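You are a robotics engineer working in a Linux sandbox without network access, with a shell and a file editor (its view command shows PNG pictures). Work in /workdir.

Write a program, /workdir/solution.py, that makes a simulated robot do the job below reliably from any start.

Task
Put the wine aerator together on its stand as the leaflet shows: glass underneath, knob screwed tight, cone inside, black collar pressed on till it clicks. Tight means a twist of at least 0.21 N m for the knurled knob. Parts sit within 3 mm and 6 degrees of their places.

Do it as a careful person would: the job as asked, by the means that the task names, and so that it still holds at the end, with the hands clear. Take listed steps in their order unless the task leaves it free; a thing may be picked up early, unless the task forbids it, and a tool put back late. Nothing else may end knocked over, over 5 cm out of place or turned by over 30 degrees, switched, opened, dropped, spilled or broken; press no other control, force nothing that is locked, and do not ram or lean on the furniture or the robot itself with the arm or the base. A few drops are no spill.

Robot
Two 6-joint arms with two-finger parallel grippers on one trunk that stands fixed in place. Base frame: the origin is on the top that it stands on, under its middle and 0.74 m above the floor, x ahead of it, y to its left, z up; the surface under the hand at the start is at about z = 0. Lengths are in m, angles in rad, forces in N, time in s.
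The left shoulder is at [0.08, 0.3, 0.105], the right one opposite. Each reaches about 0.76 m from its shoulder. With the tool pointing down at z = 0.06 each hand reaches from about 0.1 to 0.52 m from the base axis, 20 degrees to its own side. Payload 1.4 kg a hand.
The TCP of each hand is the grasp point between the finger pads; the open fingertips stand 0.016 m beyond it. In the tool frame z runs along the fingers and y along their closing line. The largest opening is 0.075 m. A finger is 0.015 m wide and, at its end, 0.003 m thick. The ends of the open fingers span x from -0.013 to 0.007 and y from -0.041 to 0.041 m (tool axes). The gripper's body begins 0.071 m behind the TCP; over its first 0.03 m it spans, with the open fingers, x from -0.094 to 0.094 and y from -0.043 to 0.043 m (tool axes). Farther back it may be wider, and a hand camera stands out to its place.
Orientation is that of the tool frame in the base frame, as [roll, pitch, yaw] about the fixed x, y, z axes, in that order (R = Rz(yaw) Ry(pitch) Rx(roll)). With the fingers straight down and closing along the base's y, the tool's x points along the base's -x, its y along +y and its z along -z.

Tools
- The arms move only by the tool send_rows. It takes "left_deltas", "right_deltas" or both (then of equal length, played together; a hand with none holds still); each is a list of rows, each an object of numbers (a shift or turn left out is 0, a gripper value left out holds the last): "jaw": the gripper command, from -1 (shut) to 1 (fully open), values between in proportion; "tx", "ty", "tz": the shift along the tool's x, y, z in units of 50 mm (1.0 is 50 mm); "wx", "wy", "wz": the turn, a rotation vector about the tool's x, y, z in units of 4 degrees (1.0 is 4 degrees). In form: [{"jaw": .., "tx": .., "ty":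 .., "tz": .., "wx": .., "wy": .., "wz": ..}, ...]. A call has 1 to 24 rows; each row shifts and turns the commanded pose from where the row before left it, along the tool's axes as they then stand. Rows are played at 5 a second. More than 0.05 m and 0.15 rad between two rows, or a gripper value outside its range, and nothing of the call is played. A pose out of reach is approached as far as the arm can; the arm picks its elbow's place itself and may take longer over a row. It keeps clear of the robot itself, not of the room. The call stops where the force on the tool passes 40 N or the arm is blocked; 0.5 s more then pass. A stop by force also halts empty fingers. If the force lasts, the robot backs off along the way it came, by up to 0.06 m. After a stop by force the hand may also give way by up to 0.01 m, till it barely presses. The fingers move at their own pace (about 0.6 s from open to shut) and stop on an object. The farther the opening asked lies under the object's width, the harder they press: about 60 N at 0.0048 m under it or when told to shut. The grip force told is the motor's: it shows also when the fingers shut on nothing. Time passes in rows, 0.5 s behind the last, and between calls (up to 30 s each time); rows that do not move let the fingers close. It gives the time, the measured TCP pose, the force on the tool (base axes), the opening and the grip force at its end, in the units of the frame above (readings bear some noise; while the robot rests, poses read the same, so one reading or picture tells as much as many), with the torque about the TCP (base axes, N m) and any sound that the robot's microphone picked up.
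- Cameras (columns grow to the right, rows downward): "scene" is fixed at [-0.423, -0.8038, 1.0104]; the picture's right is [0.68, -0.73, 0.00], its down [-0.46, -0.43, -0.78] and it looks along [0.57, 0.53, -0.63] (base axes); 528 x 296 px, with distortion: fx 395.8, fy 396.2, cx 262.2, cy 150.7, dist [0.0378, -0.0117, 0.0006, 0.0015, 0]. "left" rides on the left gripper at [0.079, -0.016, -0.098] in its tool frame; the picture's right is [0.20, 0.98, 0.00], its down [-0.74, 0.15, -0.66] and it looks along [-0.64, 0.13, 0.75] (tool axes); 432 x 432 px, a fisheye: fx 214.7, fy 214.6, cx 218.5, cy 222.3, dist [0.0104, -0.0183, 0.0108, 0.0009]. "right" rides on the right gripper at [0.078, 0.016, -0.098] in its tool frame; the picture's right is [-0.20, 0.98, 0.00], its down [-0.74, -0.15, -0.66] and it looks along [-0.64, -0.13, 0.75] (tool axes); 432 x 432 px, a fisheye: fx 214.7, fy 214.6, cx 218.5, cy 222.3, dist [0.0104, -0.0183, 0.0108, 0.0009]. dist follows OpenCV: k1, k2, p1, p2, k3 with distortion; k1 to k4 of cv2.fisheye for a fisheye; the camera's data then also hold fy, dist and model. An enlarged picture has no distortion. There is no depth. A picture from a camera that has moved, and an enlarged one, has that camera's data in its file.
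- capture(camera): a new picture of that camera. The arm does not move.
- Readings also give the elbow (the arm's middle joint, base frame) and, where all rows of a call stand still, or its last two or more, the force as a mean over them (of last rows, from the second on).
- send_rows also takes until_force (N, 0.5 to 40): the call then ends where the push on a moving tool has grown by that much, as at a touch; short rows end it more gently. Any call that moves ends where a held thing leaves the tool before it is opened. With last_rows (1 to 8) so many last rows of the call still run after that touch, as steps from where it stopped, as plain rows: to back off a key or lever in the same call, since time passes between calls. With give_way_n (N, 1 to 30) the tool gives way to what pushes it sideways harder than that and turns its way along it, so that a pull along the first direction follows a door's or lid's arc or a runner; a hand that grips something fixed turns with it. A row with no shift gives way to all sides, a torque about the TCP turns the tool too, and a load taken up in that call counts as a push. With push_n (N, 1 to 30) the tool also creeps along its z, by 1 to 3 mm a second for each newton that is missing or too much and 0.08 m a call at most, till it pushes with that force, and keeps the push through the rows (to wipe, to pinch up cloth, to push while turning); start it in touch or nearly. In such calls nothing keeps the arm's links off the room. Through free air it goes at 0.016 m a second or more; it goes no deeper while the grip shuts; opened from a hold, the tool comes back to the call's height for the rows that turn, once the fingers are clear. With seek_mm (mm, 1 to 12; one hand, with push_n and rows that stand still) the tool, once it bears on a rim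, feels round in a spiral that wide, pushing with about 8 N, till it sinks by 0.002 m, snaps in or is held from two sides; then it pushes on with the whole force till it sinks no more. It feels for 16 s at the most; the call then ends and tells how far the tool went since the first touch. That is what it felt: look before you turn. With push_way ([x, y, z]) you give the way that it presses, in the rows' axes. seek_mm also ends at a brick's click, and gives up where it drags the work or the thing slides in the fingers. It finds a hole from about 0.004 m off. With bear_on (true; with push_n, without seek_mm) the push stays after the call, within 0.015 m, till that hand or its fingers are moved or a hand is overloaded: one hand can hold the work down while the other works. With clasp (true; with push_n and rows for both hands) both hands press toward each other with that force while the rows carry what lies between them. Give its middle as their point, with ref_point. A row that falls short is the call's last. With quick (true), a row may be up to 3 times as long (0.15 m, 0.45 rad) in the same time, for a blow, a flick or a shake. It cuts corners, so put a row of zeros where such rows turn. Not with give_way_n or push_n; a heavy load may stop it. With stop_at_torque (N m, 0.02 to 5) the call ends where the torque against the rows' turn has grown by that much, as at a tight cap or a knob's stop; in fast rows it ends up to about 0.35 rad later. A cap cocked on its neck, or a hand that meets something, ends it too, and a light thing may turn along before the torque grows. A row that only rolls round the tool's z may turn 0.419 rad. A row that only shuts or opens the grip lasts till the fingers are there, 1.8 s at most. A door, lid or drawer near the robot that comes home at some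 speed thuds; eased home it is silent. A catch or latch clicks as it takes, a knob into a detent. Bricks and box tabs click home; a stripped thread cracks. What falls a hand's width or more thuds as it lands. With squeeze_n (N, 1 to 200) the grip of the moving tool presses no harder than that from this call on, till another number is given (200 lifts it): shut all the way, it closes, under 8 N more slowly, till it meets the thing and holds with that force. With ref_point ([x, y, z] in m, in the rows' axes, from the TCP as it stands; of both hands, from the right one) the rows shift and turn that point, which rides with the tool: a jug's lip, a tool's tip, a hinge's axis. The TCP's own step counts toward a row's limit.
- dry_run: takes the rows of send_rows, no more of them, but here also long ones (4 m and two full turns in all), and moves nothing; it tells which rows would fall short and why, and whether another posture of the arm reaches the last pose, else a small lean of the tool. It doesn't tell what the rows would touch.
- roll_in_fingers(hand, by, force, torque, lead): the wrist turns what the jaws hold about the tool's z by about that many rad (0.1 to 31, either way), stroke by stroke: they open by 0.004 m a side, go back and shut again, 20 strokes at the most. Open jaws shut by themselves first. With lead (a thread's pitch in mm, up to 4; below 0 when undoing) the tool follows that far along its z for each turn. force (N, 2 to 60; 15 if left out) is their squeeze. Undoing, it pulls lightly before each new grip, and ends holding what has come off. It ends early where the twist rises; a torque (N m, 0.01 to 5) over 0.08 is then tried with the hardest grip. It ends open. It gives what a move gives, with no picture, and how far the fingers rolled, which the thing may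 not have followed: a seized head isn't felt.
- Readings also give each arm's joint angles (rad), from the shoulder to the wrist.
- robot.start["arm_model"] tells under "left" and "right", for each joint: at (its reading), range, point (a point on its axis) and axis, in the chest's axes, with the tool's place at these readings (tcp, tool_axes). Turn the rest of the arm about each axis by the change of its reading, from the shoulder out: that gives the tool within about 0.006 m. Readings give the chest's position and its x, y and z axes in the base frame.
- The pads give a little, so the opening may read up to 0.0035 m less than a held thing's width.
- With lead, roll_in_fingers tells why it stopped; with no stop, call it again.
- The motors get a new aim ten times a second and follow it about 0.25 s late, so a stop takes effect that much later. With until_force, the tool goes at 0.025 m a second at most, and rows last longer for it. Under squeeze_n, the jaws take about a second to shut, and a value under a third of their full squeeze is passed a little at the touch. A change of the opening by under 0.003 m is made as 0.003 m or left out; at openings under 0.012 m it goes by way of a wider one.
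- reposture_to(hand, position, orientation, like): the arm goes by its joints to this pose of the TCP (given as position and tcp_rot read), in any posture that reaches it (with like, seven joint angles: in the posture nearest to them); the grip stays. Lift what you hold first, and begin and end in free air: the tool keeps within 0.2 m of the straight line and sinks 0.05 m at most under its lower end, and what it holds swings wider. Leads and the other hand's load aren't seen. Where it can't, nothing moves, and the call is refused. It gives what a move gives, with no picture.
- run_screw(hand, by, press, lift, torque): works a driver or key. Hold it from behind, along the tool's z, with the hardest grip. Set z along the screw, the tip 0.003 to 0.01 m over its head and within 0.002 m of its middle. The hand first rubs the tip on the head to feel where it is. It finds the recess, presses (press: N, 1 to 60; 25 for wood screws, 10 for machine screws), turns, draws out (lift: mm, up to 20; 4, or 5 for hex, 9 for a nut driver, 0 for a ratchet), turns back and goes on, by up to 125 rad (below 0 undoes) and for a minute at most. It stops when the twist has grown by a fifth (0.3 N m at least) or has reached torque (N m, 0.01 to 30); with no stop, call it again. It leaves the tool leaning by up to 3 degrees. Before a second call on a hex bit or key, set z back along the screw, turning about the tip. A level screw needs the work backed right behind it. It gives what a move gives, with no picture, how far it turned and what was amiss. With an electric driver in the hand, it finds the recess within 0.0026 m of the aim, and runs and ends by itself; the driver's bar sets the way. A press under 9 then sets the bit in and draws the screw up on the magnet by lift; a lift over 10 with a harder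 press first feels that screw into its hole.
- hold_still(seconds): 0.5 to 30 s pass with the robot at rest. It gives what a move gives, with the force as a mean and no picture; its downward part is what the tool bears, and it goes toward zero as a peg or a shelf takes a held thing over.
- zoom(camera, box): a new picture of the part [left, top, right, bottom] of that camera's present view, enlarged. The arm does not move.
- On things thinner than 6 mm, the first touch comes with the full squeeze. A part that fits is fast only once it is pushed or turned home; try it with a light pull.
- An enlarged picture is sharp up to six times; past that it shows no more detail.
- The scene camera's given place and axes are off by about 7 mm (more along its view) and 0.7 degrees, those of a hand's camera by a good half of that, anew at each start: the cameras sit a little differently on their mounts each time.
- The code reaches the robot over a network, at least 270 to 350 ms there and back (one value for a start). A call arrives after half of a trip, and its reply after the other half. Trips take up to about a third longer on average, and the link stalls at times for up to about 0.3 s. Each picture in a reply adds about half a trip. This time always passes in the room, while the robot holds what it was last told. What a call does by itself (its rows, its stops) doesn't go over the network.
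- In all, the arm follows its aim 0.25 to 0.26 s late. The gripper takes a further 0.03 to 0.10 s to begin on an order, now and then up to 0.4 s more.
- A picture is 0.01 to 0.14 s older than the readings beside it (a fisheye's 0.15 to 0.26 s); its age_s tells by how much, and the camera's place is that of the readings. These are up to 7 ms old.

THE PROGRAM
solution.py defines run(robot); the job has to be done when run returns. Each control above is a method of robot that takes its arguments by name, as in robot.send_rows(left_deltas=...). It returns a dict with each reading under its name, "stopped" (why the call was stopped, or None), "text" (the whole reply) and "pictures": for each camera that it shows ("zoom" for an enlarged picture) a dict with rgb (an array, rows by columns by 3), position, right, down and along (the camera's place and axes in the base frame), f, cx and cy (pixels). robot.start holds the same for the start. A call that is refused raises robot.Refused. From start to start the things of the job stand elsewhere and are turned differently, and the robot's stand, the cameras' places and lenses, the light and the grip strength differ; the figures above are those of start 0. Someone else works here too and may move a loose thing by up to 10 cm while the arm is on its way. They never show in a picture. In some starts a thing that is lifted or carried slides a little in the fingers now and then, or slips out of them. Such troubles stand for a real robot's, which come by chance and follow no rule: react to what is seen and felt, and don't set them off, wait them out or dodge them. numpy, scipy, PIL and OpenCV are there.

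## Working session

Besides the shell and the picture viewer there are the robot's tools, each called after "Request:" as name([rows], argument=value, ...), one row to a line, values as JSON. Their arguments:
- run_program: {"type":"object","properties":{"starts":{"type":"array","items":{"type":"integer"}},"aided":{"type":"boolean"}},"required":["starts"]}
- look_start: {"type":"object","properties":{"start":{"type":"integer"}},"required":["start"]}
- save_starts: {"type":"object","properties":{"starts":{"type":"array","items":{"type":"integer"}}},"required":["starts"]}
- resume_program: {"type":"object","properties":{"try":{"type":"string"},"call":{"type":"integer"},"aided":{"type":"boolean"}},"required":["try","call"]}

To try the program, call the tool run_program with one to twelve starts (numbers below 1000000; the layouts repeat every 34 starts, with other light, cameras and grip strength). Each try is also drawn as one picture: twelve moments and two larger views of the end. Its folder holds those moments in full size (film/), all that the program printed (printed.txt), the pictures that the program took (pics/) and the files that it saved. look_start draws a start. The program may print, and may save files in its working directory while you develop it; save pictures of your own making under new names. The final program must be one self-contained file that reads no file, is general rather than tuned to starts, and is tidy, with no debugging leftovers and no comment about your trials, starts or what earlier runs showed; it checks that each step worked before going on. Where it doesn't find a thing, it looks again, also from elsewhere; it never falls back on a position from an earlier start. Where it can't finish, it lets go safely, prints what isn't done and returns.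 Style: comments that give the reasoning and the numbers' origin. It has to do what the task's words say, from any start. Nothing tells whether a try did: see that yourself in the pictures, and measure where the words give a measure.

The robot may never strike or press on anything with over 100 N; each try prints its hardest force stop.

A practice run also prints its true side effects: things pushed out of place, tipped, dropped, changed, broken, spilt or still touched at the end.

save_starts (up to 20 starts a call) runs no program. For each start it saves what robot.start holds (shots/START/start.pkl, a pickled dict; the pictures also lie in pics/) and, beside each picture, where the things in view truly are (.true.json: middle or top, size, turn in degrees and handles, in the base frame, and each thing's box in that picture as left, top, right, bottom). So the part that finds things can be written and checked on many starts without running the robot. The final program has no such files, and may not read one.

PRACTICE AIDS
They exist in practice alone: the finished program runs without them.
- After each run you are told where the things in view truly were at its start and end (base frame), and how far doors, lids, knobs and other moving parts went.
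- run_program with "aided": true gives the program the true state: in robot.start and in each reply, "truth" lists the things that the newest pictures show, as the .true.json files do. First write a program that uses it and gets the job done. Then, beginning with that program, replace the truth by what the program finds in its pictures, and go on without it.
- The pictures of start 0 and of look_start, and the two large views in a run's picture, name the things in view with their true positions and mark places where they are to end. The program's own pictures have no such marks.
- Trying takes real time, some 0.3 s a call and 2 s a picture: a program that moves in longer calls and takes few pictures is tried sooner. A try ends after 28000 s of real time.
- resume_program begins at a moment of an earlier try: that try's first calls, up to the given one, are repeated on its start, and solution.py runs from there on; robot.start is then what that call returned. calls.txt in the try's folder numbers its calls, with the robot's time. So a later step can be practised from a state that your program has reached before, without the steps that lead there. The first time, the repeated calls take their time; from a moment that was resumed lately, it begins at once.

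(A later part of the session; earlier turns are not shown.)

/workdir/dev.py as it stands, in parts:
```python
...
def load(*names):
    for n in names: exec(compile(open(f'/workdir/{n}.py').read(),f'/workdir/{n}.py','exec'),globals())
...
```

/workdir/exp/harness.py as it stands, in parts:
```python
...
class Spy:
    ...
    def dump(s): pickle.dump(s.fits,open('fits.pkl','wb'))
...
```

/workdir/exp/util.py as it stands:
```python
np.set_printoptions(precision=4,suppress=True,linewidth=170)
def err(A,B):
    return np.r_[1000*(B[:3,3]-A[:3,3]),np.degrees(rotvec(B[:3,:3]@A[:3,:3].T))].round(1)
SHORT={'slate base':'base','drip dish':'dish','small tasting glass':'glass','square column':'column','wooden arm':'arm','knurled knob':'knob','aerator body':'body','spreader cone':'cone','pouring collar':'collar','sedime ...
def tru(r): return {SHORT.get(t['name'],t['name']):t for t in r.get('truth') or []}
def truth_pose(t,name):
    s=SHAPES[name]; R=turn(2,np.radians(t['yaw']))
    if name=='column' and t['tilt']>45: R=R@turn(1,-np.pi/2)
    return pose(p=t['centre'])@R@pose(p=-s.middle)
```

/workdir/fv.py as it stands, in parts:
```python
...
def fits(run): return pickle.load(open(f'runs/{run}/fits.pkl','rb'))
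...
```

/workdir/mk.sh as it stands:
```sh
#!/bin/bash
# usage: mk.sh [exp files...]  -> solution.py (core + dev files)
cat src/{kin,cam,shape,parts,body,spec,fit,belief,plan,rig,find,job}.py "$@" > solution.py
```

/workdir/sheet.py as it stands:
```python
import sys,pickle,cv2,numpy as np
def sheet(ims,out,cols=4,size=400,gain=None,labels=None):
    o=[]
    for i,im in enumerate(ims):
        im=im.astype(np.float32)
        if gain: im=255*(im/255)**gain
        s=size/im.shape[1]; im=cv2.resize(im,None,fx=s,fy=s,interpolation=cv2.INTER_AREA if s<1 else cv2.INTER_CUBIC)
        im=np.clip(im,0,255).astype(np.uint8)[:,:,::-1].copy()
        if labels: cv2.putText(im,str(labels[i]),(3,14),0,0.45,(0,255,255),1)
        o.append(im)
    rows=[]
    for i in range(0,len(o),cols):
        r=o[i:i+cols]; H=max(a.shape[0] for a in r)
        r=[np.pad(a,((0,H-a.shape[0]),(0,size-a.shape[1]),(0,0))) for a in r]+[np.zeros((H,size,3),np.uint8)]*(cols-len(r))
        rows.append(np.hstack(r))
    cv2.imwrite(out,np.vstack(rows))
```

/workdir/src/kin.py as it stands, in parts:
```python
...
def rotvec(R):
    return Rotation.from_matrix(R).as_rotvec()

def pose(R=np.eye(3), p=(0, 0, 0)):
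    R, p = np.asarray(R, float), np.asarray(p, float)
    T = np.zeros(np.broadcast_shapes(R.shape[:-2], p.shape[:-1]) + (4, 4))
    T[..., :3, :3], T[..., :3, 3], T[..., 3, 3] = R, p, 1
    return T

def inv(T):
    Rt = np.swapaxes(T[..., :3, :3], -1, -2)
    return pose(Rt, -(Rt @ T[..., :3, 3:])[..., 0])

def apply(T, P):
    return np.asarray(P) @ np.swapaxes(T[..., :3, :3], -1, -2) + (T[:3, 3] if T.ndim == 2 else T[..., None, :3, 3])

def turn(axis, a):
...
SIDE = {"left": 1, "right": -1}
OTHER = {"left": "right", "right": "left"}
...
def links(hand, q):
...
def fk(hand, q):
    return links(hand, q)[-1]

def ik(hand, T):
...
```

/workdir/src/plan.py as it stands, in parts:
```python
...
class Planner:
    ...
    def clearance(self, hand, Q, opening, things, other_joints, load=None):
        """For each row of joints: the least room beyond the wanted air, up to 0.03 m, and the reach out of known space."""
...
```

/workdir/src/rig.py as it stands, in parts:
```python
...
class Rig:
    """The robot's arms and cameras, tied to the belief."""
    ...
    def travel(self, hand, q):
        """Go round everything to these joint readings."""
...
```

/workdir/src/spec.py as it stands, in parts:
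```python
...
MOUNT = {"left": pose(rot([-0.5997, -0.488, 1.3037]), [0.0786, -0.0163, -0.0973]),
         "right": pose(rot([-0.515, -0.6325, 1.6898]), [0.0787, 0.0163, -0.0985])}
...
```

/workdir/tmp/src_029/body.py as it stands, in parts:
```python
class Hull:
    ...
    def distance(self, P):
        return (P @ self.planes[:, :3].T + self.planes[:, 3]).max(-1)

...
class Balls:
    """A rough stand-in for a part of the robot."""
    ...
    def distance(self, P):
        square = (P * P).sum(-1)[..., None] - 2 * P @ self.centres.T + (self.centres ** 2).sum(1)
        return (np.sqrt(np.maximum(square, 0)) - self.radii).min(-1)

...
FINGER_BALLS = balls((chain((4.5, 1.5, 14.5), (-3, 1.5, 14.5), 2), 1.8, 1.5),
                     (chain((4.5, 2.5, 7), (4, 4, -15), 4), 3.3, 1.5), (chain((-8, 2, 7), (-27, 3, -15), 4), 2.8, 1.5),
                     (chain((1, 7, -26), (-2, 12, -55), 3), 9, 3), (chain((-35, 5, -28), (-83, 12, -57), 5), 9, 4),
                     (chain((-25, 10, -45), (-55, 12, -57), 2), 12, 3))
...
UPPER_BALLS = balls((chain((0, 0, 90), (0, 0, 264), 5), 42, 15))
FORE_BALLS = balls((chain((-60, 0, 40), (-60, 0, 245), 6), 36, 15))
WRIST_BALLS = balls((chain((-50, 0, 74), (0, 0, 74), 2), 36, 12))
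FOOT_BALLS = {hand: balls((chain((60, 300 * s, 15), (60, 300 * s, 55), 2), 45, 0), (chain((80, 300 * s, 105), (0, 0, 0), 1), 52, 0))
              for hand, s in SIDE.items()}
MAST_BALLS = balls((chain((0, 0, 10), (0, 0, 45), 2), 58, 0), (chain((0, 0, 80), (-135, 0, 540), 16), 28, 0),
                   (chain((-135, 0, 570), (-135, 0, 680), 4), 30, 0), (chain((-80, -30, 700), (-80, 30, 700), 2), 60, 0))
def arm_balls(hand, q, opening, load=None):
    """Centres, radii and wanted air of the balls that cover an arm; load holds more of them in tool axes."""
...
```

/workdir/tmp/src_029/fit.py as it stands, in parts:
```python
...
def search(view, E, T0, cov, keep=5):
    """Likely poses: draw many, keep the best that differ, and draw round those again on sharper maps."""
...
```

```bash
cd /workdir && export OMP_NUM_THREADS=1 OPENBLAS_NUM_THREADS=1; cat > t17.py <<'E'
from dev import *
for s,calls in ((0,(234,236,238)),(1,(667,669,670,678,679)),(7,(647,648)),(9,(130,132,134))):
    F=pickle.load(open(f'runs/030_start{s}/fits.pkl','rb')); seen=set()
    for f in F:
        if f['call'] in calls and f['call'] not in seen:
            seen.add(f['call'])
            for h in SIDE:
                T,o,q=f['hands'][h]; a,b,c,d,e=links(h,q)
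                print(s,f['call'],h,'q',q.round(2),'tcp',T[:3,3].round(3),'z',T[:3,2].round(2),'cam',apply(T,MOUNT[h][:3,3]).round(3),'wrist',d[:3,3].round(3),'elbow',b[:3,3].round(3))
            print()
E
timeout 100 python t17.py; sed -n 1,3p runs/030_start7/log.txt; grep -n "TEXT 646" -B8 -A8 runs/030_start7/log.txt | cut -c1-170;  grep -n "TEXT 129" -B8 -A14 runs/030_start9/log.txt | cut -c1-170
```

```text
0 234 left q [ 1.57 -0.15  0.86  1.33 -0.38  1.52] tcp [-0.043  0.017  0.491] z [-0.37 -0.82 -0.43] cam [-0.081  0.118  0.557] wrist [0.06  0.138 0.556] elbow [0.06  0.319 0.366]
0 234 right q [ 1.46  0.4   1.77  0.32 -0.06 -0.08] tcp [0.106 0.166 0.039] z [ 0.01  0.6  -0.8 ] cam [0.087 0.044 0.07 ] wrist [0.105 0.101 0.198] elbow [ 0.074 -0.177  0.348]

0 236 left q [ 1.57 -0.15  0.86  1.33 -0.38  1.52] tcp [-0.043  0.017  0.491] z [-0.37 -0.82 -0.43] cam [-0.081  0.118  0.557] wrist [0.06  0.138 0.556] elbow [0.06  0.319 0.366]
0 236 right q [ 1.46  0.4   1.77  0.32 -0.06 -0.08] tcp [0.106 0.166 0.038] z [ 0.01  0.6  -0.8 ] cam [0.087 0.044 0.07 ] wrist [0.105 0.101 0.198] elbow [ 0.074 -0.177  0.348]

0 238 left q [ 1.57 -0.15  0.86  1.33 -0.38  1.52] tcp [-0.043  0.017  0.491] z [-0.37 -0.82 -0.43] cam [-0.081  0.118  0.557] wrist [0.06  0.138 0.556] elbow [0.06  0.319 0.366]
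0 238 right q [ 1.46  0.4   1.78  0.32 -0.06 -0.08] tcp [0.106 0.166 0.038] z [ 0.01  0.6  -0.8 ] cam [0.087 0.044 0.07 ] wrist [0.104 0.101 0.198] elbow [ 0.074 -0.177  0.348]

1 678 left q [1.49 0.58 1.   0.65 0.51 0.42] tcp [ 0.17  -0.258  0.212] z [ 0.54 -0.65 -0.54] cam [ 0.075 -0.176  0.199] wrist [ 0.097 -0.167  0.338] elbow [0.073 0.136 0.326]
1 678 right q [-0.29 -0.14  0.86  1.38 -0.81  1.54] tcp [ 0.327 -0.223  0.51 ] z [ 0.78  0.52 -0.35] cam [ 0.226 -0.21   0.585] wrist [ 0.216 -0.347  0.553] elbow [ 0.043 -0.295  0.366]

7 647 left q [ 1.6  -0.15  0.86  1.3  -0.35  1.55] tcp [-0.048  0.014  0.499] z [-0.37 -0.84 -0.4 ] cam [-0.085  0.117  0.562] wrist [0.055 0.138 0.559] elbow [0.061 0.32  0.366]
7 647 right q [-0.93 -0.52  2.65  0.49 -0.37 -0.56] tcp [ 0.22  -0.45   0.031] z [ 0.57 -0.16 -0.81] cam [ 0.107 -0.401  0.064] wrist [ 0.16  -0.433  0.191] elbow [-0.006 -0.212  0.335]

9 130 left q [ 1.33  0.56  1.46  0.49 -0.42 -0.49] tcp [ 0.138 -0.211  0.064] z [-0.26 -0.62 -0.74] cam [ 0.17  -0.091  0.083] wrist [ 0.169 -0.138  0.216] elbow [0.099 0.144 0.328]
9 130 right q [-0.54 -0.14  0.85  1.32  0.4  -1.52] tcp [ 0.25  -0.536  0.497] z [ 0.51 -0.76 -0.4 ] cam [ 0.131 -0.504  0.532] wrist [ 0.199 -0.384  0.559] elbow [ 0.045 -0.291  0.366]

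9 132 left q [ 1.33  0.56  1.46  0.49 -0.42 -0.49] tcp [ 0.138 -0.211  0.064] z [-0.26 -0.62 -0.74] cam [ 0.17  -0.091  0.082] wrist [ 0.17  -0.138  0.216] elbow [0.099 0.144 0.328]
9 132 right q [-0.54 -0.14  0.85  1.32  0.4  -1.52] tcp [ 0.25  -0.536  0.497] z [ 0.51 -0.76 -0.4 ] cam [ 0.131 -0.504  0.532] wrist [ 0.199 -0.384  0.559] elbow [ 0.045 -0.291  0.366]

9 134 left q [ 1.33  0.56  1.46  0.49 -0.42 -0.49] tcp [ 0.138 -0.211  0.064] z [-0.26 -0.62 -0.74] cam [ 0.17  -0.091  0.083] wrist [ 0.169 -0.138  0.216] elbow [0.099 0.144 0.328]
9 134 right q [-0.54 -0.14  0.85  1.32  0.4  -1.52] tcp [ 0.25  -0.536  0.497] z [ 0.51 -0.76 -0.4 ] cam [ 0.131 -0.504  0.532] wrist [ 0.199 -0.384  0.559] elbow [ 0.045 -0.291  0.366]

      fit0@0 left left q=0.47 m=5.8 n=162 move [ 5.9 -0.3 -5.8 -0.3 -0.  -0. ] vs truth 
      fit1@0 right right q=0.53 m=2.7 n=162 move [ 2.6  3.6  3.8  0.1 -0.   0. ] vs truth 
      fit2@29 scene base q=0.45 m=1.6 n=708 move [ 9.2 18.9  1.9  0.7 -0.4  0.2] vs truth [ 9. 19.  2.]
515-      fit396@633 left cone q=0.36 m=0.0 n=49 move [-0.1  0.2 -0.   0.   0.  -0. ] vs truth [-1. -1. -1.]
516-633 1492s cpu  73 down cone -0.5 [ 1.1 -0.5  0.5] [-0.2 -0.3  0.2]
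517-      fit397@637 left cone q=0.65 m=0.6 n=160 move [ 0.8  1.3 -0.1  0.1  0.2  0.2] vs truth [-1.  1. -1.]
518-      fit398@637 left body q=0.44 m=0.2 n=556 move [-0.3  0.2 -0.4  0.1  0.1 -0. ] vs truth [-1. -1. -2.]
519-637 1503s cpu  73 seated? cone [-0.1 -0.3  0.4] [ 0.2 -0.2  0. ]
520-637 1503s cpu  74 plan collar 1.9 right False
521-      fit399@643 right collar q=0.40 m=3.4 n=703 move [-3.9  2.1 -1.  -0.1  0.8 -0.1] vs truth [-10.   2.  -0.]
522-      fit400@645 right collar q=0.41 m=0.4 n=756 move [-0.4  0.5 -0.2 -0.1  0.2  0. ] vs truth [-8.  2.  0.]
523:   TEXT 646 right hand out of reach, approached as far as the arm can: row 6 (row 6: the arm would meet the robot's body; short by 0.005 m and 0.017 rad)
524-      fit401@647 right collar q=0.40 m=0.3 n=771 move [-0.1  0.5 -0.2  0.  -0.1  0. ] vs truth [-8.  2.  0.]
525-      fit402@649 right collar q=0.41 m=0.4 n=800 move [-0.3 -0.3  0.  -0.  -0.1 -0.1] vs truth [-8.  2.  0.]
526-      fit403@651 right collar q=0.41 m=2.7 n=819 move [-0.4 -0.6 -0.  -0.  -0.1 -0. ] vs truth [-8.  1.  0.]
527-      fit404@654 right collar q=0.33 m=5.9 n=691 move [ 3.1 -1.2  0.1 -0.9 -1.7 -0. ] vs truth [-7.  0.  0.]
528-      fit405@657 right collar q=0.34 m=0.3 n=709 move [ 0.4  0.4 -0.1  0.2 -0.1  0. ] vs truth [-3.  1.  0.]
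529-      fit406@658 right base q=0.42 m=1.4 n=329 move [-2.2  3.9  0.6  0.3  0.2  0.1] vs truth [-5.  3. -0.]
530-      fit407@659 right body q=0.50 m=0.1 n=408 move [ 0.2  0.2 -0.2  0.1  0.1 -0. ] vs truth [-1. -0. -1.]
531-      fit408@660 scene base q=0.42 m=0.3 n=694 move [ 0.3 -0.3  0.1  0.  -0.   0.1] vs truth [-1. -1. -4.]
52-116  133s cpu  16 down dish -0.5 [0.6 0.2 0.8] [ 0.3 -0.6  0.2]
53-      fit45@120 right dish q=0.55 m=0.7 n=804 move [ 1.4  0.9  0.6 -0.1 -0.1  0. ] vs truth [-2.  0. -2.]
54-      fit46@120 right base q=0.52 m=1.6 n=906 move [-0.7  0.   0.3 -0.3  0.3 -0.1] vs truth [-4. -0. -0.]
55-120  144s cpu  16 seated? dish [ 0.1 -0.5  0.3] [-0.   0.1  0. ]
56-120  144s cpu  17 plan glass 1.3 left False
57-      fit47@126 left glass q=0.29 m=7.7 n=351 move [ 1.2 -7.2 10.  -1.1 -0.1 -0. ] vs truth [-2. -7. 10.]
58-      fit48@126 left glass q=0.28 m=5.6 n=351 move [ 0.9 -7.9  9.1 -0.5 -0.3  0.2] vs truth [-3. -8.  9.]
59-      fit49@128 left glass q=0.32 m=1.0 n=413 move [-0.4 -0.5  1.4 -0.3  0.3  0. ] vs truth [-3. -3.  1.]
60:   TEXT 129 left hand out of reach, approached as far as the arm can: row 3 (row 3: the arm would meet the robot's body; short by 0.004 m and 0.0 rad)
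61-      fit50@130 left glass q=0.32 m=0.5 n=432 move [-0.5 -0.4  0.4 -0.2  0.2 -0. ] vs truth [-3. -3.  0.]
62-   TEXT 131 left hand out of reach, approached as far as the arm can: row 1 (row 1: the arm would meet the robot's body; short by 0.011 m and 0.017 rad)
63-      fit51@132 left glass q=0.31 m=0.4 n=447 move [-0.3 -0.3  0.1 -0.2  0.2 -0. ] vs truth [-3. -3.  0.]
64-   TEXT 133 left hand out of reach, approached as far as the arm can: row 1 (row 1: the arm would meet the robot's body; short by 0.011 m and 0.017 rad)
65-      fit52@134 left glass q=0.31 m=0.2 n=449 move [-0.2 -0.2  0.  -0.1  0.1 -0. ] vs truth [-3. -3.  0.]
66-      fit53@137 left glass q=0.09 m=0.1 n=364 move [ 0.2 -0.4 -0.   0.2 -0.3 -0. ] vs truth [ 3. 11. 16.]
67-      fit54@137 left glass q=0.22 m=23.5 n=364 move [ -5.4 -12.9 -16.1  -0.5   0.6   0. ] vs truth [-2. -1.  0.]
68-      fit55@140 left glass q=0.27 m=0.1 n=383 move [ 0.3 -0.4 -0.2  0.1 -0.1  0. ] vs truth [ 1.  1. -3.]
69-      fit56@140 left glass q=0.26 m=0.0 n=383 move [ 0.3 -0.4 -0.2  0.1 -0.1 -0. ] vs truth [ 1.  1. -3.]
70-      fit57@141 left base q=0.40 m=3.4 n=920 move [ 3.5  3.5 -2.9  0.2  0.6  0.2] vs truth [ 0.  1. -3.]
71-      fit58@142 left dish q=0.36 m=0.2 n=787 move [ 0.3 -0.3 -0.2  0.2 -0.  -0. ] vs truth [-3. -1. -2.]
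72-      fit59@143 scene base q=0.44 m=0.2 n=531 move [-0.5  0.2  0.9 -0.  -0.1  0.1] vs truth [-2. -3. -7.]
73-      fit60@145 left dish q=0.33 m=1.1 n=664 move [-1.  -0.2  0.1  0.   0.1 -0.1] vs truth [-4. -2. -2.]
74-      fit61@145 left glass q=0.29 m=1.4 n=271 move [ 0.2 -0.2  0.5 -0.7 -0.5  0. ] vs truth [-3. -2. -0.]
```

```bash
cd /workdir && cat > exp/e13.py <<'E'
import pickle,time
def run(robot):
    r=Rig(robot); b=r.belief; p=r.planner; rng=np.random.default_rng(1); out=[]
    def rows_of(hand,Q):
        rows=[]; A=r.aim[hand]
        for T in fk(hand,Q):
            D=inv(A)@T; st=np.r_[D[:3,3]/.05,rotvec(D[:3,:3])/np.radians(4)]; rows.append(dict(zip(("tx","ty","tz","wx","wy","wz"),st.tolist()))); A=T
        return rows
    hand='right'
    for k,q in enumerate([[1.46,.4,1.79,.32,-.06,-.08],[-.93,-.52,2.68,.49,-.37,-.56],[.3,.4,1.3,1.3,0,0]]):
      for n in (1,6):
        Q=np.linspace(b.joints[hand],q,n+1)[1:]
        t=time.time()
        try: a=robot.dry_run(right_deltas=rows_of(hand,Q)); print(k,n,list(a),a['text'],time.time()-t)
        except robot.Refused as e: print('refused',e)
E
./mk.sh exp/util.py exp/e13.py
```

```text
(no output)
```

Request:
run_program(starts=[0], aided=true)

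```text
start 0: the program ran to its end; ended at 2 s after 6 calls; force stops 0; side effects: none; picture: runs/031_start0/film.png
truly, at the start (base frame, m): slate base middle [0.355, 0.024, 0.03], turned -62.0 degrees; drip dish middle [0.272, 0.314, 0.009], turned 172.0 degrees; small tasting glass middle [0.368, -0.24, 0.037], turned -19.0 degrees; square column middle [0.171, 0.145, 0.01], turned 90.0 degrees; wooden arm middle [0.175, -0.076, 0.008], turned -15.0 degrees; aerator body middle [0.202, -0.16, 0.043], turned -178.0 degrees; spreader cone middle [0.561, -0.203, 0.023], turned 127.0 degrees; sediment sieve middle [0.348, -0.128, 0.012], turned 177.0 degrees; knurled knob middle [0.112, 0.18, 0.011], turned -41.0 degrees; pouring collar middle [0.414, -0.45, 0.022], turned -85.0 degrees; wine aerator leaflet middle [0.573, 0.307, 0.133], turned -91.0 degrees
truly, at the end (base frame, m): slate base middle [0.355, 0.024, 0.03], turned -62.0 degrees; drip dish middle [0.272, 0.314, 0.009], turned 172.0 degrees; small tasting glass middle [0.368, -0.24, 0.037], turned -19.0 degrees; square column middle [0.171, 0.145, 0.01], turned 90.0 degrees; wooden arm middle [0.175, -0.076, 0.008], turned -15.0 degrees; aerator body middle [0.202, -0.16, 0.043], turned -178.0 degrees; spreader cone middle [0.561, -0.203, 0.023], turned 127.0 degrees; sediment sieve middle [0.348, -0.128, 0.012], turned 177.0 degrees; knurled knob middle [0.112, 0.18, 0.011], turned -41.0 degrees; pouring collar middle [0.414, -0.45, 0.022], turned -85.0 degrees; wine aerator leaflet middle [0.573, 0.307, 0.133], turned -91.0 degrees
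0 1 ['stopped', 'text', 'every row is in reach', 'truth', 'pictures'] every row is in reach 0.1669778823852539
0 6 ['stopped', 'text', 'every row is in reach', 'truth', 'pictures'] every row is in reach 0.19427990913391113
1 1 ['stopped', 'text', 'right hand would fall short', 'truth', 'pictures'] right hand would fall short: row 1 (row 1: the arm would meet the robot's body; short by 0.013 m and 0.035 rad; no clear posture reaches the last pose from here; it does with the tool turned by [-0.105, 0.227, -0.105] rad about the base axes) 0.21297574043273926
1 6 ['stopped', 'text', 'right hand would fall short', 'truth', 'pictures'] right hand would fall short: row 6 (row 6: the arm would meet the robot's body; short by 0.009 m and 0.035 rad; no clear posture reaches the last pose from here; it does with the tool turned by [-0.105, 0.227, -0.105] rad about the base axes) 0.18091416358947754
2 1 ['stopped', 'text', 'every row is in reach', 'truth', 'pictures'] every row is in reach 0.19093537330627441
2 6 ['stopped', 'text', 'every row is in reach', 'truth', 'pictures'] every row is in reach 0.14669537544250488
```

```bash
cd /workdir && cat > exp/e13.py <<'E'
import pickle,time
def run(robot):
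    r=Rig(robot); b=r.belief; p=r.planner; rng=np.random.default_rng(int(1e6*abs(robot.start['left_position'][2]))); out=[]
    def rows_of(hand,Q):
        rows=[]; A=r.aim[hand]
        for T in fk(hand,Q):
            D=inv(A)@T; st=np.r_[D[:3,3]/.05,rotvec(D[:3,:3])/np.radians(4)]; rows.append(dict(zip(("tx","ty","tz","wx","wy","wz"),st.tolist()))); A=T
        return rows
    for phase,hand in enumerate(('right','left','right','left')):
        o=OTHER[hand]
        q=np.array([rng.uniform(-.6,1.2),-.15,(.85,1.25)[phase//2],1.3,0,0])
        r.travel(hand,np.array([0,-.15,1.25,1.2,0,0])); r.travel(o,q)
        N=60000
        T=pose(p=rng.uniform([-.05,-.65,.01],[.4,.65,.27],(N,3)))@turn(2,rng.uniform(0,7,N))@turn(1,np.pi-np.radians(rng.uniform(-55,70,N)))
        Q,m=ik(hand,T); Q=Q[m>.05]
        room=p.clearance(hand,Q,.075,{},b.joints[o])[0]
        Q=Q[(room>-.012)&(room<.0299)]; print(len(Q))
        for q in Q[:450]:
            up=np.array([q[0],-.15,1.25,1.2,q[4],q[5]])
            W=np.array([(b.joints[hand]+up)/2,up,(up+q)/2,q])
            try: out.append((hand,q,b.joints[o],robot.dry_run(**{hand+'_deltas':rows_of(hand,W)})['text']))
            except robot.Refused as e: print('refused',e)
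    pickle.dump(out,open('guard.pkl','wb')); print(sum('short' in o[3] for o in out),len(out))
E
./mk.sh exp/util.py exp/e13.py
```

```text
(no output)
```

Request:
run_program(starts=[0,2], aided=true)

```text
start 0: the program ran to its end; ended at 713 s after 1814 calls; force stops 0; side effects: none; picture: runs/032_start0/film.png
truly, at the start (base frame, m): slate base middle [0.355, 0.024, 0.03], turned -62.0 degrees; drip dish middle [0.272, 0.314, 0.009], turned 172.0 degrees; small tasting glass middle [0.368, -0.24, 0.037], turned -19.0 degrees; square column middle [0.171, 0.145, 0.01], turned 90.0 degrees; wooden arm middle [0.175, -0.076, 0.008], turned -15.0 degrees; aerator body middle [0.202, -0.16, 0.043], turned -178.0 degrees; spreader cone middle [0.561, -0.203, 0.023], turned 127.0 degrees; sediment sieve middle [0.348, -0.128, 0.012], turned 177.0 degrees; knurled knob middle [0.112, 0.18, 0.011], turned -41.0 degrees; pouring collar middle [0.414, -0.45, 0.022], turned -85.0 degrees; wine aerator leaflet middle [0.573, 0.307, 0.133], turned -91.0 degrees
truly, at the end (base frame, m): slate base middle [0.355, 0.024, 0.03], turned -62.0 degrees; drip dish middle [0.272, 0.314, 0.009], turned 172.0 degrees; small tasting glass middle [0.368, -0.24, 0.037], turned -19.0 degrees; square column middle [0.171, 0.145, 0.01], turned 90.0 degrees; wooden arm middle [0.175, -0.076, 0.008], turned -15.0 degrees; spreader cone middle [0.561, -0.203, 0.023], turned 127.0 degrees; sediment sieve middle [0.348, -0.128, 0.012], turned 177.0 degrees; knurled knob middle [0.112, 0.18, 0.011], turned -41.0 degrees; pouring collar middle [0.414, -0.45, 0.022], turned -85.0 degrees; wine aerator leaflet middle [0.573, 0.307, 0.133], turned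 -91.0 degrees
3964
3963
4217
4362
483 1800

start 2: the program ran to its end; ended at 664 s after 1813 calls; force stops 0; side effects: none; picture: runs/032_start2/film.png
truly, at the start (base frame, m): slate base middle [0.379, -0.008, 0.03], turned -113.0 degrees; drip dish middle [0.395, 0.273, 0.009], turned 125.0 degrees; small tasting glass middle [0.234, -0.03, 0.037], turned -146.0 degrees; square column middle [0.304, 0.265, 0.01], turned 79.0 degrees; wooden arm middle [0.102, 0.128, 0.008], turned 133.0 degrees; aerator body middle [0.417, -0.373, 0.043], turned 73.0 degrees; spreader cone middle [0.344, -0.174, 0.023], turned 169.0 degrees; sediment sieve middle [0.464, -0.254, 0.012], turned 127.0 degrees; knurled knob middle [0.418, 0.164, 0.011], turned -24.0 degrees; pouring collar middle [0.168, -0.291, 0.022], turned 147.0 degrees; wine aerator leaflet middle [0.625, 0.308, 0.133], turned -89.0 degrees
truly, at the end (base frame, m): slate base middle [0.379, -0.008, 0.03], turned -113.0 degrees; drip dish middle [0.395, 0.273, 0.009], turned 125.0 degrees; small tasting glass middle [0.234, -0.03, 0.037], turned -146.0 degrees; square column middle [0.304, 0.265, 0.01], turned 79.0 degrees; wooden arm middle [0.102, 0.128, 0.008], turned 133.0 degrees; aerator body middle [0.417, -0.373, 0.043], turned 73.0 degrees; spreader cone middle [0.344, -0.174, 0.023], turned 169.0 degrees; sediment sieve middle [0.464, -0.254, 0.012], turned 127.0 degrees; knurled knob middle [0.418, 0.164, 0.011], turned -24.0 degrees; pouring collar middle [0.168, -0.291, 0.022], turned 147.0 degrees; wine aerator leaflet middle [0.625, 0.308, 0.133], turned -89.0 degrees
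4256
4108
4088
4010
325 1800
```

```bash
cd /workdir && export OMP_NUM_THREADS=1 OPENBLAS_NUM_THREADS=1; cat > t18.py <<'E'
from dev import *
import re,collections
D=[x for s in (0,2) for x in pickle.load(open(f'runs/032_start{s}/guard.pkl','rb'))]
c=collections.Counter(re.sub(r'-?\d+\.\d+','#',re.sub('left|right','H',d[3]))[:130] for d in D)
for k,v in c.most_common(20): print(v,k)
E
timeout 100 python t18.py
```

```text
2792 every row is in reach
326 H hand would fall short: row 4 (row 4: the arm would meet the robot's body; short by # m and # rad; no clear posture reaches the l
106 H hand would fall short: row 3, 4 (row 3: the arm would meet the other arm; short by # m and # rad; another posture of the arm rea
82 H hand would fall short: row 3, 4 (row 3: the arm would meet the robot's body; short by # m and # rad; another posture of the arm 
78 H hand would fall short: row 2, 3, 4 (row 2: the arm would meet the robot's body; short by # m and # rad; another posture of the a
57 H hand would fall short: row 3, 4 (row 3: the arm would meet the other arm; short by # m and # rad; no clear posture reaches the l
41 H hand would fall short: row 2, 3, 4 (row 2: the arm would meet the robot's body; short by # m and # rad; no clear posture reaches
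26 H hand would fall short: row 4 (row 4: the arm would meet the robot's body; short by # m and # rad; another posture of the arm rea
22 H hand would fall short: row 4 (row 4: the arm would meet the other arm; short by # m and # rad; no clear posture reaches the last
21 H hand would fall short: row 4 (row 4: the arm would meet the other arm; short by # m and # rad; another posture of the arm reache
18 H hand would fall short: row 3, 4 (row 3: the arm would meet the robot's body; short by # m and # rad; no clear posture reaches th
10 H hand would fall short: row 3 (row 3: the arm would meet the other arm; short by # m and # rad; another posture of the arm reache
7 H hand would fall short: row 2, 3 (row 2: the arm would meet the robot's body; short by # m and # rad; another posture of the arm 
5 H hand would fall short: row 2 (row 2: the arm would meet the robot's body; short by # m and # rad; another posture of the arm rea
3 H hand would fall short: row 3 (row 3: the arm would meet the robot's body; short by # m and # rad; another posture of the arm rea
3 H hand would fall short: row 2, 4 (row 2: the arm would meet the robot's body; short by # m and # rad; no clear posture reaches th
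1 H hand would fall short: row 2, 3, 4 (row 2: joint 4 at its end (1 is at the shoulder); short by # m and # rad; no clear posture r
1 H hand would fall short: row 2 (row 2: joint 4 at its end (1 is at the shoulder); short by # m and # rad; another posture of the a
1 H hand would fall short: row 2, 4 (row 2: joint 4 at its end (1 is at the shoulder); short by # m and # rad; no clear posture reac
```

```bash
cd /workdir && export OMP_NUM_THREADS=1 OPENBLAS_NUM_THREADS=1; cat > t18.py <<'E'
from dev import *
import re,collections
D=[x for s in (0,2) for x in pickle.load(open(f'runs/032_start{s}/guard.pkl','rb'))]
S=[]
home=np.array([0,-.15,1.25,1.2,0,0])
for hand,q,qo,t in D:
    up=np.array([q[0],-.15,1.25,1.2,q[4],q[5]]); W=np.array([(home+up)/2,up,(up+q)/2,q])
    m=re.search(r'\(row (\d): ([^;]*); short by ([\d.]+)',t)
    if not m: S.append((hand,q,qo,0,0,4))
    else: S.append((hand,W[int(m[1])-1],qo,1 if 'body' in m[2] else 2 if 'other' in m[2] else 3,float(m[3]),int(m[1])))
pickle.dump(S,open('tmp/guard.pkl','wb'))
nU,nF,nW=len(UPPER_BALLS),len(FORE_BALLS),len(WRIST_BALLS); nG=2*len(FINGER_BALLS)
groups=dict(up=slice(0,nU),fore=slice(nU,nU+nF),wrist=slice(nU+nF,nU+nF+nW),fing=slice(nU+nF+nW,nU+nF+nW+nG),palm=slice(nU+nF+nW+nG,nU+nF+nW+nG+12),neck=slice(nU+nF+nW+nG+12,nU+nF+nW+nG+16),cam=slice(nU+nF+nW+nG+16,None))
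rows=[]
for hand,q,qo,lab,short,row in S:
    P,r,_=arm_balls(hand,q,.075); Po,ro,_=arm_balls(OTHER[hand],qo,.075)
    obs=dict(mastfoot=MAST_BALLS[:2,:4],mast=MAST_BALLS[2:,:4],own=FOOT_BALLS[hand][:,:4],ofoot=FOOT_BALLS[OTHER[hand]][:,:4],oup=np.c_[Po,ro][:nU],orest=np.c_[Po,ro][nU:],up=np.c_[P,r][:nU])
    d={}
    for o,B in obs.items():
        g=Balls(B[:,:3],B[:,3]).distance(P)-r
        for k,s in groups.items():
            if o in('own','up') and k in('up','fore','wrist'): continue
            d[k,o]=g[s].min()
    rows.append(d)
keys=list(rows[0]); X=np.array([[d[k] for k in keys] for d in rows]); lab=np.array([s[3] for s in S]); short=np.array([s[4] for s in S]); row=np.array([s[5] for s in S])
ok=lab==0
print('least distance among free poses (min, 5th lowest)')
for i,k in enumerate(keys):
    v=np.sort(X[ok,i])*1000
    if v[0]<90: print(k,v[[0,4,20]].round())
c=collections.defaultdict(list)
lo=X[ok].min(0)
for x,l,s,r in zip(X,lab,short,row):
    if l in(1,2): i=(x-lo).argmin(); c[l,keys[i]].append((round(x[i]*1000),round(s*1000),r))
for k,v in sorted(c.items()): print(k,len(v),sorted(v)[::-1][:9])
E
timeout 200 python t18.py
```

```text
least distance among free poses (min, 5th lowest)
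('fore', 'mastfoot') [ 87.  91. 126.]
('wrist', 'mastfoot') [19. 25. 70.]
('fing', 'mastfoot') [-7. -3.  2.]
('palm', 'mastfoot') [ 5. 14. 26.]
('neck', 'mastfoot') [16. 34. 53.]
('cam', 'mastfoot') [-3. -0. 13.]
('up', 'mast') [38. 51. 75.]
('fore', 'mast') [ 3. 16. 31.]
('wrist', 'mast') [ 4. 10. 23.]
('fing', 'mast') [-7. -6.  3.]
('palm', 'mast') [-5.  4. 16.]
('neck', 'mast') [-2.  7. 26.]
('cam', 'mast') [-4. -1.  7.]
('fing', 'own') [-8. -2.  4.]
('palm', 'own') [-5.  2. 12.]
('neck', 'own') [ 4. 10. 25.]
('cam', 'own') [-4. -3.  1.]
('wrist', 'ofoot') [37. 47. 73.]
('fing', 'ofoot') [ 3.  9. 26.]
('palm', 'ofoot') [21. 38. 51.]
('neck', 'ofoot') [50. 60. 77.]
('cam', 'ofoot') [31. 45. 74.]
('fore', 'oup') [59. 77. 91.]
('wrist', 'oup') [22. 25. 33.]
('fing', 'oup') [12. 15. 26.]
('palm', 'oup') [20. 29. 42.]
('neck', 'oup') [47. 53. 64.]
('cam', 'oup') [18. 43. 78.]
('fore', 'orest') [23. 27. 43.]
('wrist', 'orest') [10. 22. 36.]
('fing', 'orest') [-2. 12. 36.]
('palm', 'orest') [-8. 15. 38.]
('neck', 'orest') [17. 28. 47.]
('cam', 'orest') [13. 39. 73.]
('fing', 'up') [35. 40. 46.]
('palm', 'up') [39. 43. 53.]
('neck', 'up') [45. 56. 66.]
('cam', 'up') [-4. -0.  8.]
(np.int64(1), ('cam', 'mast')) 53 [(28, 5, np.int64(4)), (23, 183, np.int64(4)), (22, 147, np.int64(3)), (20, 153, np.int64(3)), (20, 149, np.int64(4)), (18, 106, np.int64(3)), (17, 119, np.int64(3)), (15, 133, np.int64(4)), (15, 112, np.int64(2))]
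(np.int64(1), ('cam', 'mastfoot')) 3 [(12, 9, np.int64(4)), (7, 37, np.int64(4)), (-2, 27, np.int64(4))]
(np.int64(1), ('cam', 'oup')) 1 [(53, 15, np.int64(4))]
(np.int64(1), ('cam', 'own')) 36 [(48, 10, np.int64(4)), (41, 29, np.int64(4)), (19, 22, np.int64(4)), (18, 9, np.int64(4)), (16, 20, np.int64(4)), (14, 6, np.int64(4)), (14, 4, np.int64(4)), (13, 11, np.int64(4)), (11, 14, np.int64(4))]
(np.int64(1), ('cam', 'up')) 12 [(43, 15, np.int64(4)), (29, 3, np.int64(4)), (10, 24, np.int64(4)), (6, 23, np.int64(4)), (4, 51, np.int64(4)), (4, 28, np.int64(4)), (3, 30, np.int64(4)), (3, 24, np.int64(4)), (1, 28, np.int64(4))]
(np.int64(1), ('fing', 'mast')) 179 [(41, 140, np.int64(3)), (33, 112, np.int64(2)), (30, 177, np.int64(3)), (28, 127, np.int64(2)), (28, 105, np.int64(2)), (27, 76, np.int64(2)), (26, 124, np.int64(3)), (26, 94, np.int64(2)), (24, 168, np.int64(3))]
(np.int64(1), ('fing', 'mastfoot')) 23 [(30, 16, np.int64(4)), (29, 201, np.int64(4)), (29, 168, np.int64(4)), (19, 105, np.int64(4)), (18, 146, np.int64(4)), (11, 179, np.int64(4)), (6, 124, np.int64(4)), (2, 99, np.int64(4)), (-1, 93, np.int64(4))]
(np.int64(1), ('fing', 'ofoot')) 1 [(-4, 50, np.int64(4))]
(np.int64(1), ('fing', 'own')) 93 [(40, 33, np.int64(4)), (40, 26, np.int64(4)), (37, 14, np.int64(4)), (31, 4, np.int64(4)), (30, 29, np.int64(4)), (27, 22, np.int64(4)), (27, 10, np.int64(4)), (26, 6, np.int64(4)), (25, 56, np.int64(4))]
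(np.int64(1), ('fing', 'up')) 13 [(74, 6, np.int64(4)), (47, 4, np.int64(4)), (44, 4, np.int64(4)), (41, 19, np.int64(4)), (41, 17, np.int64(4)), (40, 23, np.int64(4)), (37, 4, np.int64(4)), (36, 16, np.int64(4)), (36, 10, np.int64(4))]
(np.int64(1), ('fore', 'mast')) 4 [(10, 53, np.int64(4)), (10, 5, np.int64(4)), (6, 6, np.int64(4)), (5, 9, np.int64(4))]
(np.int64(1), ('fore', 'mastfoot')) 6 [(116, 22, np.int64(4)), (112, 41, np.int64(4)), (88, 16, np.int64(4)), (71, 52, np.int64(4)), (68, 43, np.int64(4)), (68, 43, np.int64(4))]
(np.int64(1), ('fore', 'ofoot')) 5 [(142, 18, np.int64(4)), (128, 42, np.int64(4)), (110, 46, np.int64(4)), (97, 23, np.int64(4)), (46, 49, np.int64(4))]
(np.int64(1), ('neck', 'mast')) 2 [(19, 169, np.int64(3)), (2, 81, np.int64(4))]
(np.int64(1), ('neck', 'ofoot')) 4 [(66, 17, np.int64(4)), (57, 14, np.int64(4)), (48, 17, np.int64(4)), (42, 42, np.int64(4))]
(np.int64(1), ('neck', 'oup')) 2 [(61, 18, np.int64(4)), (35, 6, np.int64(4))]
(np.int64(1), ('neck', 'own')) 9 [(25, 28, np.int64(4)), (20, 48, np.int64(4)), (20, 31, np.int64(4)), (19, 12, np.int64(4)), (14, 27, np.int64(4)), (10, 54, np.int64(4)), (9, 41, np.int64(4)), (7, 58, np.int64(4)), (6, 49, np.int64(4))]
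(np.int64(1), ('neck', 'up')) 32 [(95, 5, np.int64(4)), (93, 16, np.int64(4)), (92, 6, np.int64(4)), (90, 25, np.int64(4)), (87, 29, np.int64(4)), (87, 27, np.int64(4)), (86, 19, np.int64(4)), (85, 21, np.int64(4)), (85, 19, np.int64(4))]
(np.int64(1), ('palm', 'mast')) 27 [(43, 179, np.int64(2)), (29, 113, np.int64(3)), (14, 49, np.int64(3)), (12, 105, np.int64(3)), (9, 95, np.int64(3)), (9, 39, np.int64(3)), (2, 101, np.int64(2)), (-2, 28, np.int64(3)), (-3, 87, np.int64(2))]
(np.int64(1), ('palm', 'mastfoot')) 3 [(7, 34, np.int64(4)), (7, 26, np.int64(4)), (6, 10, np.int64(4))]
(np.int64(1), ('palm', 'ofoot')) 4 [(31, 19, np.int64(4)), (24, 31, np.int64(4)), (20, 18, np.int64(4)), (11, 54, np.int64(4))]
(np.int64(1), ('palm', 'own')) 24 [(23, 7, np.int64(4)), (15, 43, np.int64(4)), (12, 22, np.int64(4)), (9, 39, np.int64(4)), (9, 27, np.int64(4)), (7, 6, np.int64(4)), (6, 56, np.int64(4)), (4, 27, np.int64(4)), (3, 23, np.int64(4))]
(np.int64(1), ('palm', 'up')) 35 [(90, 19, np.int64(4)), (88, 8, np.int64(4)), (84, 15, np.int64(4)), (84, 11, np.int64(4)), (76, 32, np.int64(4)), (76, 30, np.int64(4)), (75, 15, np.int64(4)), (74, 40, np.int64(4)), (73, 19, np.int64(4))]
(np.int64(1), ('up', 'mast')) 2 [(57, 27, np.int64(4)), (52, 22, np.int64(4))]
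(np.int64(1), ('up', 'mastfoot')) 5 [(108, 15, np.int64(4)), (106, 81, np.int64(4)), (91, 9, np.int64(4)), (90, 12, np.int64(4)), (66, 92, np.int64(4))]
(np.int64(1), ('wrist', 'mast')) 5 [(3, 191, np.int64(4)), (-19, 116, np.int64(3)), (-21, 29, np.int64(3)), (-22, 145, np.int64(3)), (-24, 123, np.int64(3))]
(np.int64(1), ('wrist', 'ofoot')) 1 [(40, 12, np.int64(4))]
(np.int64(1), ('wrist', 'oup')) 5 [(36, 7, np.int64(4)), (33, 6, np.int64(4)), (27, 11, np.int64(4)), (26, 20, np.int64(4)), (23, 19, np.int64(4))]
(np.int64(2), ('cam', 'mastfoot')) 2 [(41, 161, np.int64(4)), (4, 113, np.int64(4))]
(np.int64(2), ('cam', 'orest')) 3 [(16, 34, np.int64(3)), (-13, 35, np.int64(3)), (-26, 44, np.int64(3))]
(np.int64(2), ('fing', 'ofoot')) 5 [(26, 187, np.int64(4)), (5, 14, np.int64(4)), (-6, 180, np.int64(4)), (-7, 30, np.int64(4)), (-7, 24, np.int64(4))]
(np.int64(2), ('fing', 'orest')) 1 [(0, 7, np.int64(3))]
(np.int64(2), ('fing', 'oup')) 1 [(13, 11, np.int64(4))]
(np.int64(2), ('fore', 'ofoot')) 2 [(139, 164, np.int64(4)), (135, 202, np.int64(4))]
(np.int64(2), ('fore', 'orest')) 37 [(42, 83, np.int64(4)), (35, 113, np.int64(4)), (35, 94, np.int64(4)), (35, 90, np.int64(4)), (35, 63, np.int64(3)), (32, 84, np.int64(4)), (30, 58, np.int64(3)), (28, 124, np.int64(3)), (25, 95, np.int64(3))]
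(np.int64(2), ('neck', 'orest')) 41 [(20, 67, np.int64(3)), (17, 17, np.int64(3)), (6, 13, np.int64(3)), (5, 41, np.int64(3)), (4, 29, np.int64(3)), (2, 69, np.int64(3)), (2, 22, np.int64(3)), (-3, 101, np.int64(3)), (-3, 92, np.int64(3))]
(np.int64(2), ('neck', 'oup')) 3 [(66, 164, np.int64(4)), (48, 130, np.int64(4)), (32, 17, np.int64(4))]
(np.int64(2), ('palm', 'ofoot')) 1 [(17, 26, np.int64(4))]
(np.int64(2), ('up', 'orest')) 2 [(94, 183, np.int64(4)), (91, 159, np.int64(4))]
(np.int64(2), ('wrist', 'ofoot')) 1 [(24, 201, np.int64(4))]
(np.int64(2), ('wrist', 'orest')) 115 [(36, 98, np.int64(4)), (28, 56, np.int64(3)), (26, 66, np.int64(3)), (24, 96, np.int64(4)), (23, 46, np.int64(3)), (22, 76, np.int64(4)), (22, 67, np.int64(3)), (22, 59, np.int64(3)), (22, 46, np.int64(3))]
(np.int64(2), ('wrist', 'oup')) 2 [(57, 17, np.int64(4)), (25, 11, np.int64(4))]
```

```bash
cd /workdir && export OMP_NUM_THREADS=1 OPENBLAS_NUM_THREADS=1; cat > t19.py <<'E'
from dev import *
from scipy.optimize import minimize
S=[s for s in pickle.load(open('tmp/guard.pkl','rb')) if s[3]==0 or (s[3]==1 and s[4]<.07 and s[5]==4)]
P=np.array([arm_balls(h,q,.075)[0]*[1,SIDE[h],1] for h,q,*_ in S]); r=arm_balls('left',S[0][1],.075)[1]; y=np.array([s[3] for s in S]); short=np.array([s[4] for s in S])
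nU,nF,nW=len(UPPER_BALLS),len(FORE_BALLS),len(WRIST_BALLS); nG=2*len(FINGER_BALLS); o=nU+nF+nW
g=np.zeros(len(r),int); g[nU:]=1; g[nU+nF:]=2; g[o:]=3; g[o+nG:]=4; g[o+nG+12:]=5; g[o+nG+16:]=6; g[-1]=7
def box(P,c,h):
    d=abs(P-c)-h; return np.linalg.norm(np.maximum(d,0),axis=-1)+np.minimum(d.max(-1),0)
mast=Balls(MAST_BALLS[:,:3],MAST_BALLS[:,3]).distance(P)
F=FOOT_BALLS['left']; own=Balls(F[:,:3],F[:,3]).distance(P); own[:,:o]=1; oth=Balls(F[:,:3]*[1,-1,1],F[:,3]).distance(P)
up=np.min([np.linalg.norm(P-P[:,k:k+1],axis=-1)-r[k] for k in range(nU)],0); up[:,:o]=1
def parts(x):
    x=x/1000; m=np.r_[0,x[:7]][g]+r
    c=np.array([x[7],.3,0]); h=np.array([x[8],x[9],x[10]])
    b=box(P,c,h); b[:,:o]=1
    return np.array([(a-m).min(1) for a in (b,box(P,c*[1,-1,1],h),mast-x[11],own-x[12],oth-x[12],up-x[13],box(P,np.array([x[14],0,0]),x[15:18]))])
def f(x):
    d=parts(x).min(0); z=np.where(y==1,d,-d)/.003
    return (-np.log(.01+.99/(1+np.exp(np.clip(z,-50,50))))).sum()+1e-3*(x[:7]**2).sum()
x0=np.r_[np.zeros(7),60,45,110,40,0,0,0,0,40,40,30]
x=minimize(f,x0,method='Powell',options=dict(maxfev=1500,xtol=.5,ftol=1e-3)).x
print(f(x0),f(x),x.round(0)); D=parts(x); d=D.min(0)
print('fail',y.sum(),'missed',[(round(a*1000),int(k),round(s*1000)) for a,k,s in sorted(zip(d[y==1],D.argmin(0)[y==1],short[y==1]))[::-1][:40]])
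print('false',np.sort(d[y==0]*1000)[:40].round()); print(np.bincount(D.argmin(0)[y==1]))
E
timeout 560 python t19.py
```

```text
440.4126203075518 278.46961648527935 [ -3.  -3.  -1.  -2. -10. -15.  -5.  55.  42. 106.  61.  -6.   5. -74. -17.  40.  40.  30.]
fail 310 missed [(25, 3, 4), (19, 3, 22), (17, 0, 4), (17, 3, 9), (16, 3, 20), (14, 3, 16), (13, 3, 11), (13, 3, 19), (12, 3, 16), (11, 3, 6), (10, 1, 26), (9, 0, 8), (9, 0, 4), (9, 0, 8), (8, 2, 5), (8, 3, 22), (7, 3, 5), (7, 3, 27), (7, 1, 9), (7, 3, 6), (7, 3, 29), (6, 1, 6), (6, 3, 9), (6, 3, 9), (6, 3, 21), (5, 3, 14), (5, 3, 4), (5, 3, 20), (5, 0, 11), (5, 3, 24), (5, 3, 4), (4, 0, 15), (4, 2, 10), (4, 3, 34), (4, 3, 28), (4, 0, 8), (4, 0, 13), (3, 3, 15), (3, 1, 18), (3, 3, 27)]
false [-17. -12.  -8.  -8.  -8.  -8.  -6.  -6.  -5.  -5.  -5.  -5.  -5.  -5.  -5.  -4.  -4.  -4.  -4.  -4.  -3.  -3.  -3.  -3.  -3.  -3.  -2.  -2.  -2.  -2.  -2.  -2.  -1.
  -1.  -1.  -1.  -1.  -1.  -1.  -1.]
[164  33  19  94]
```

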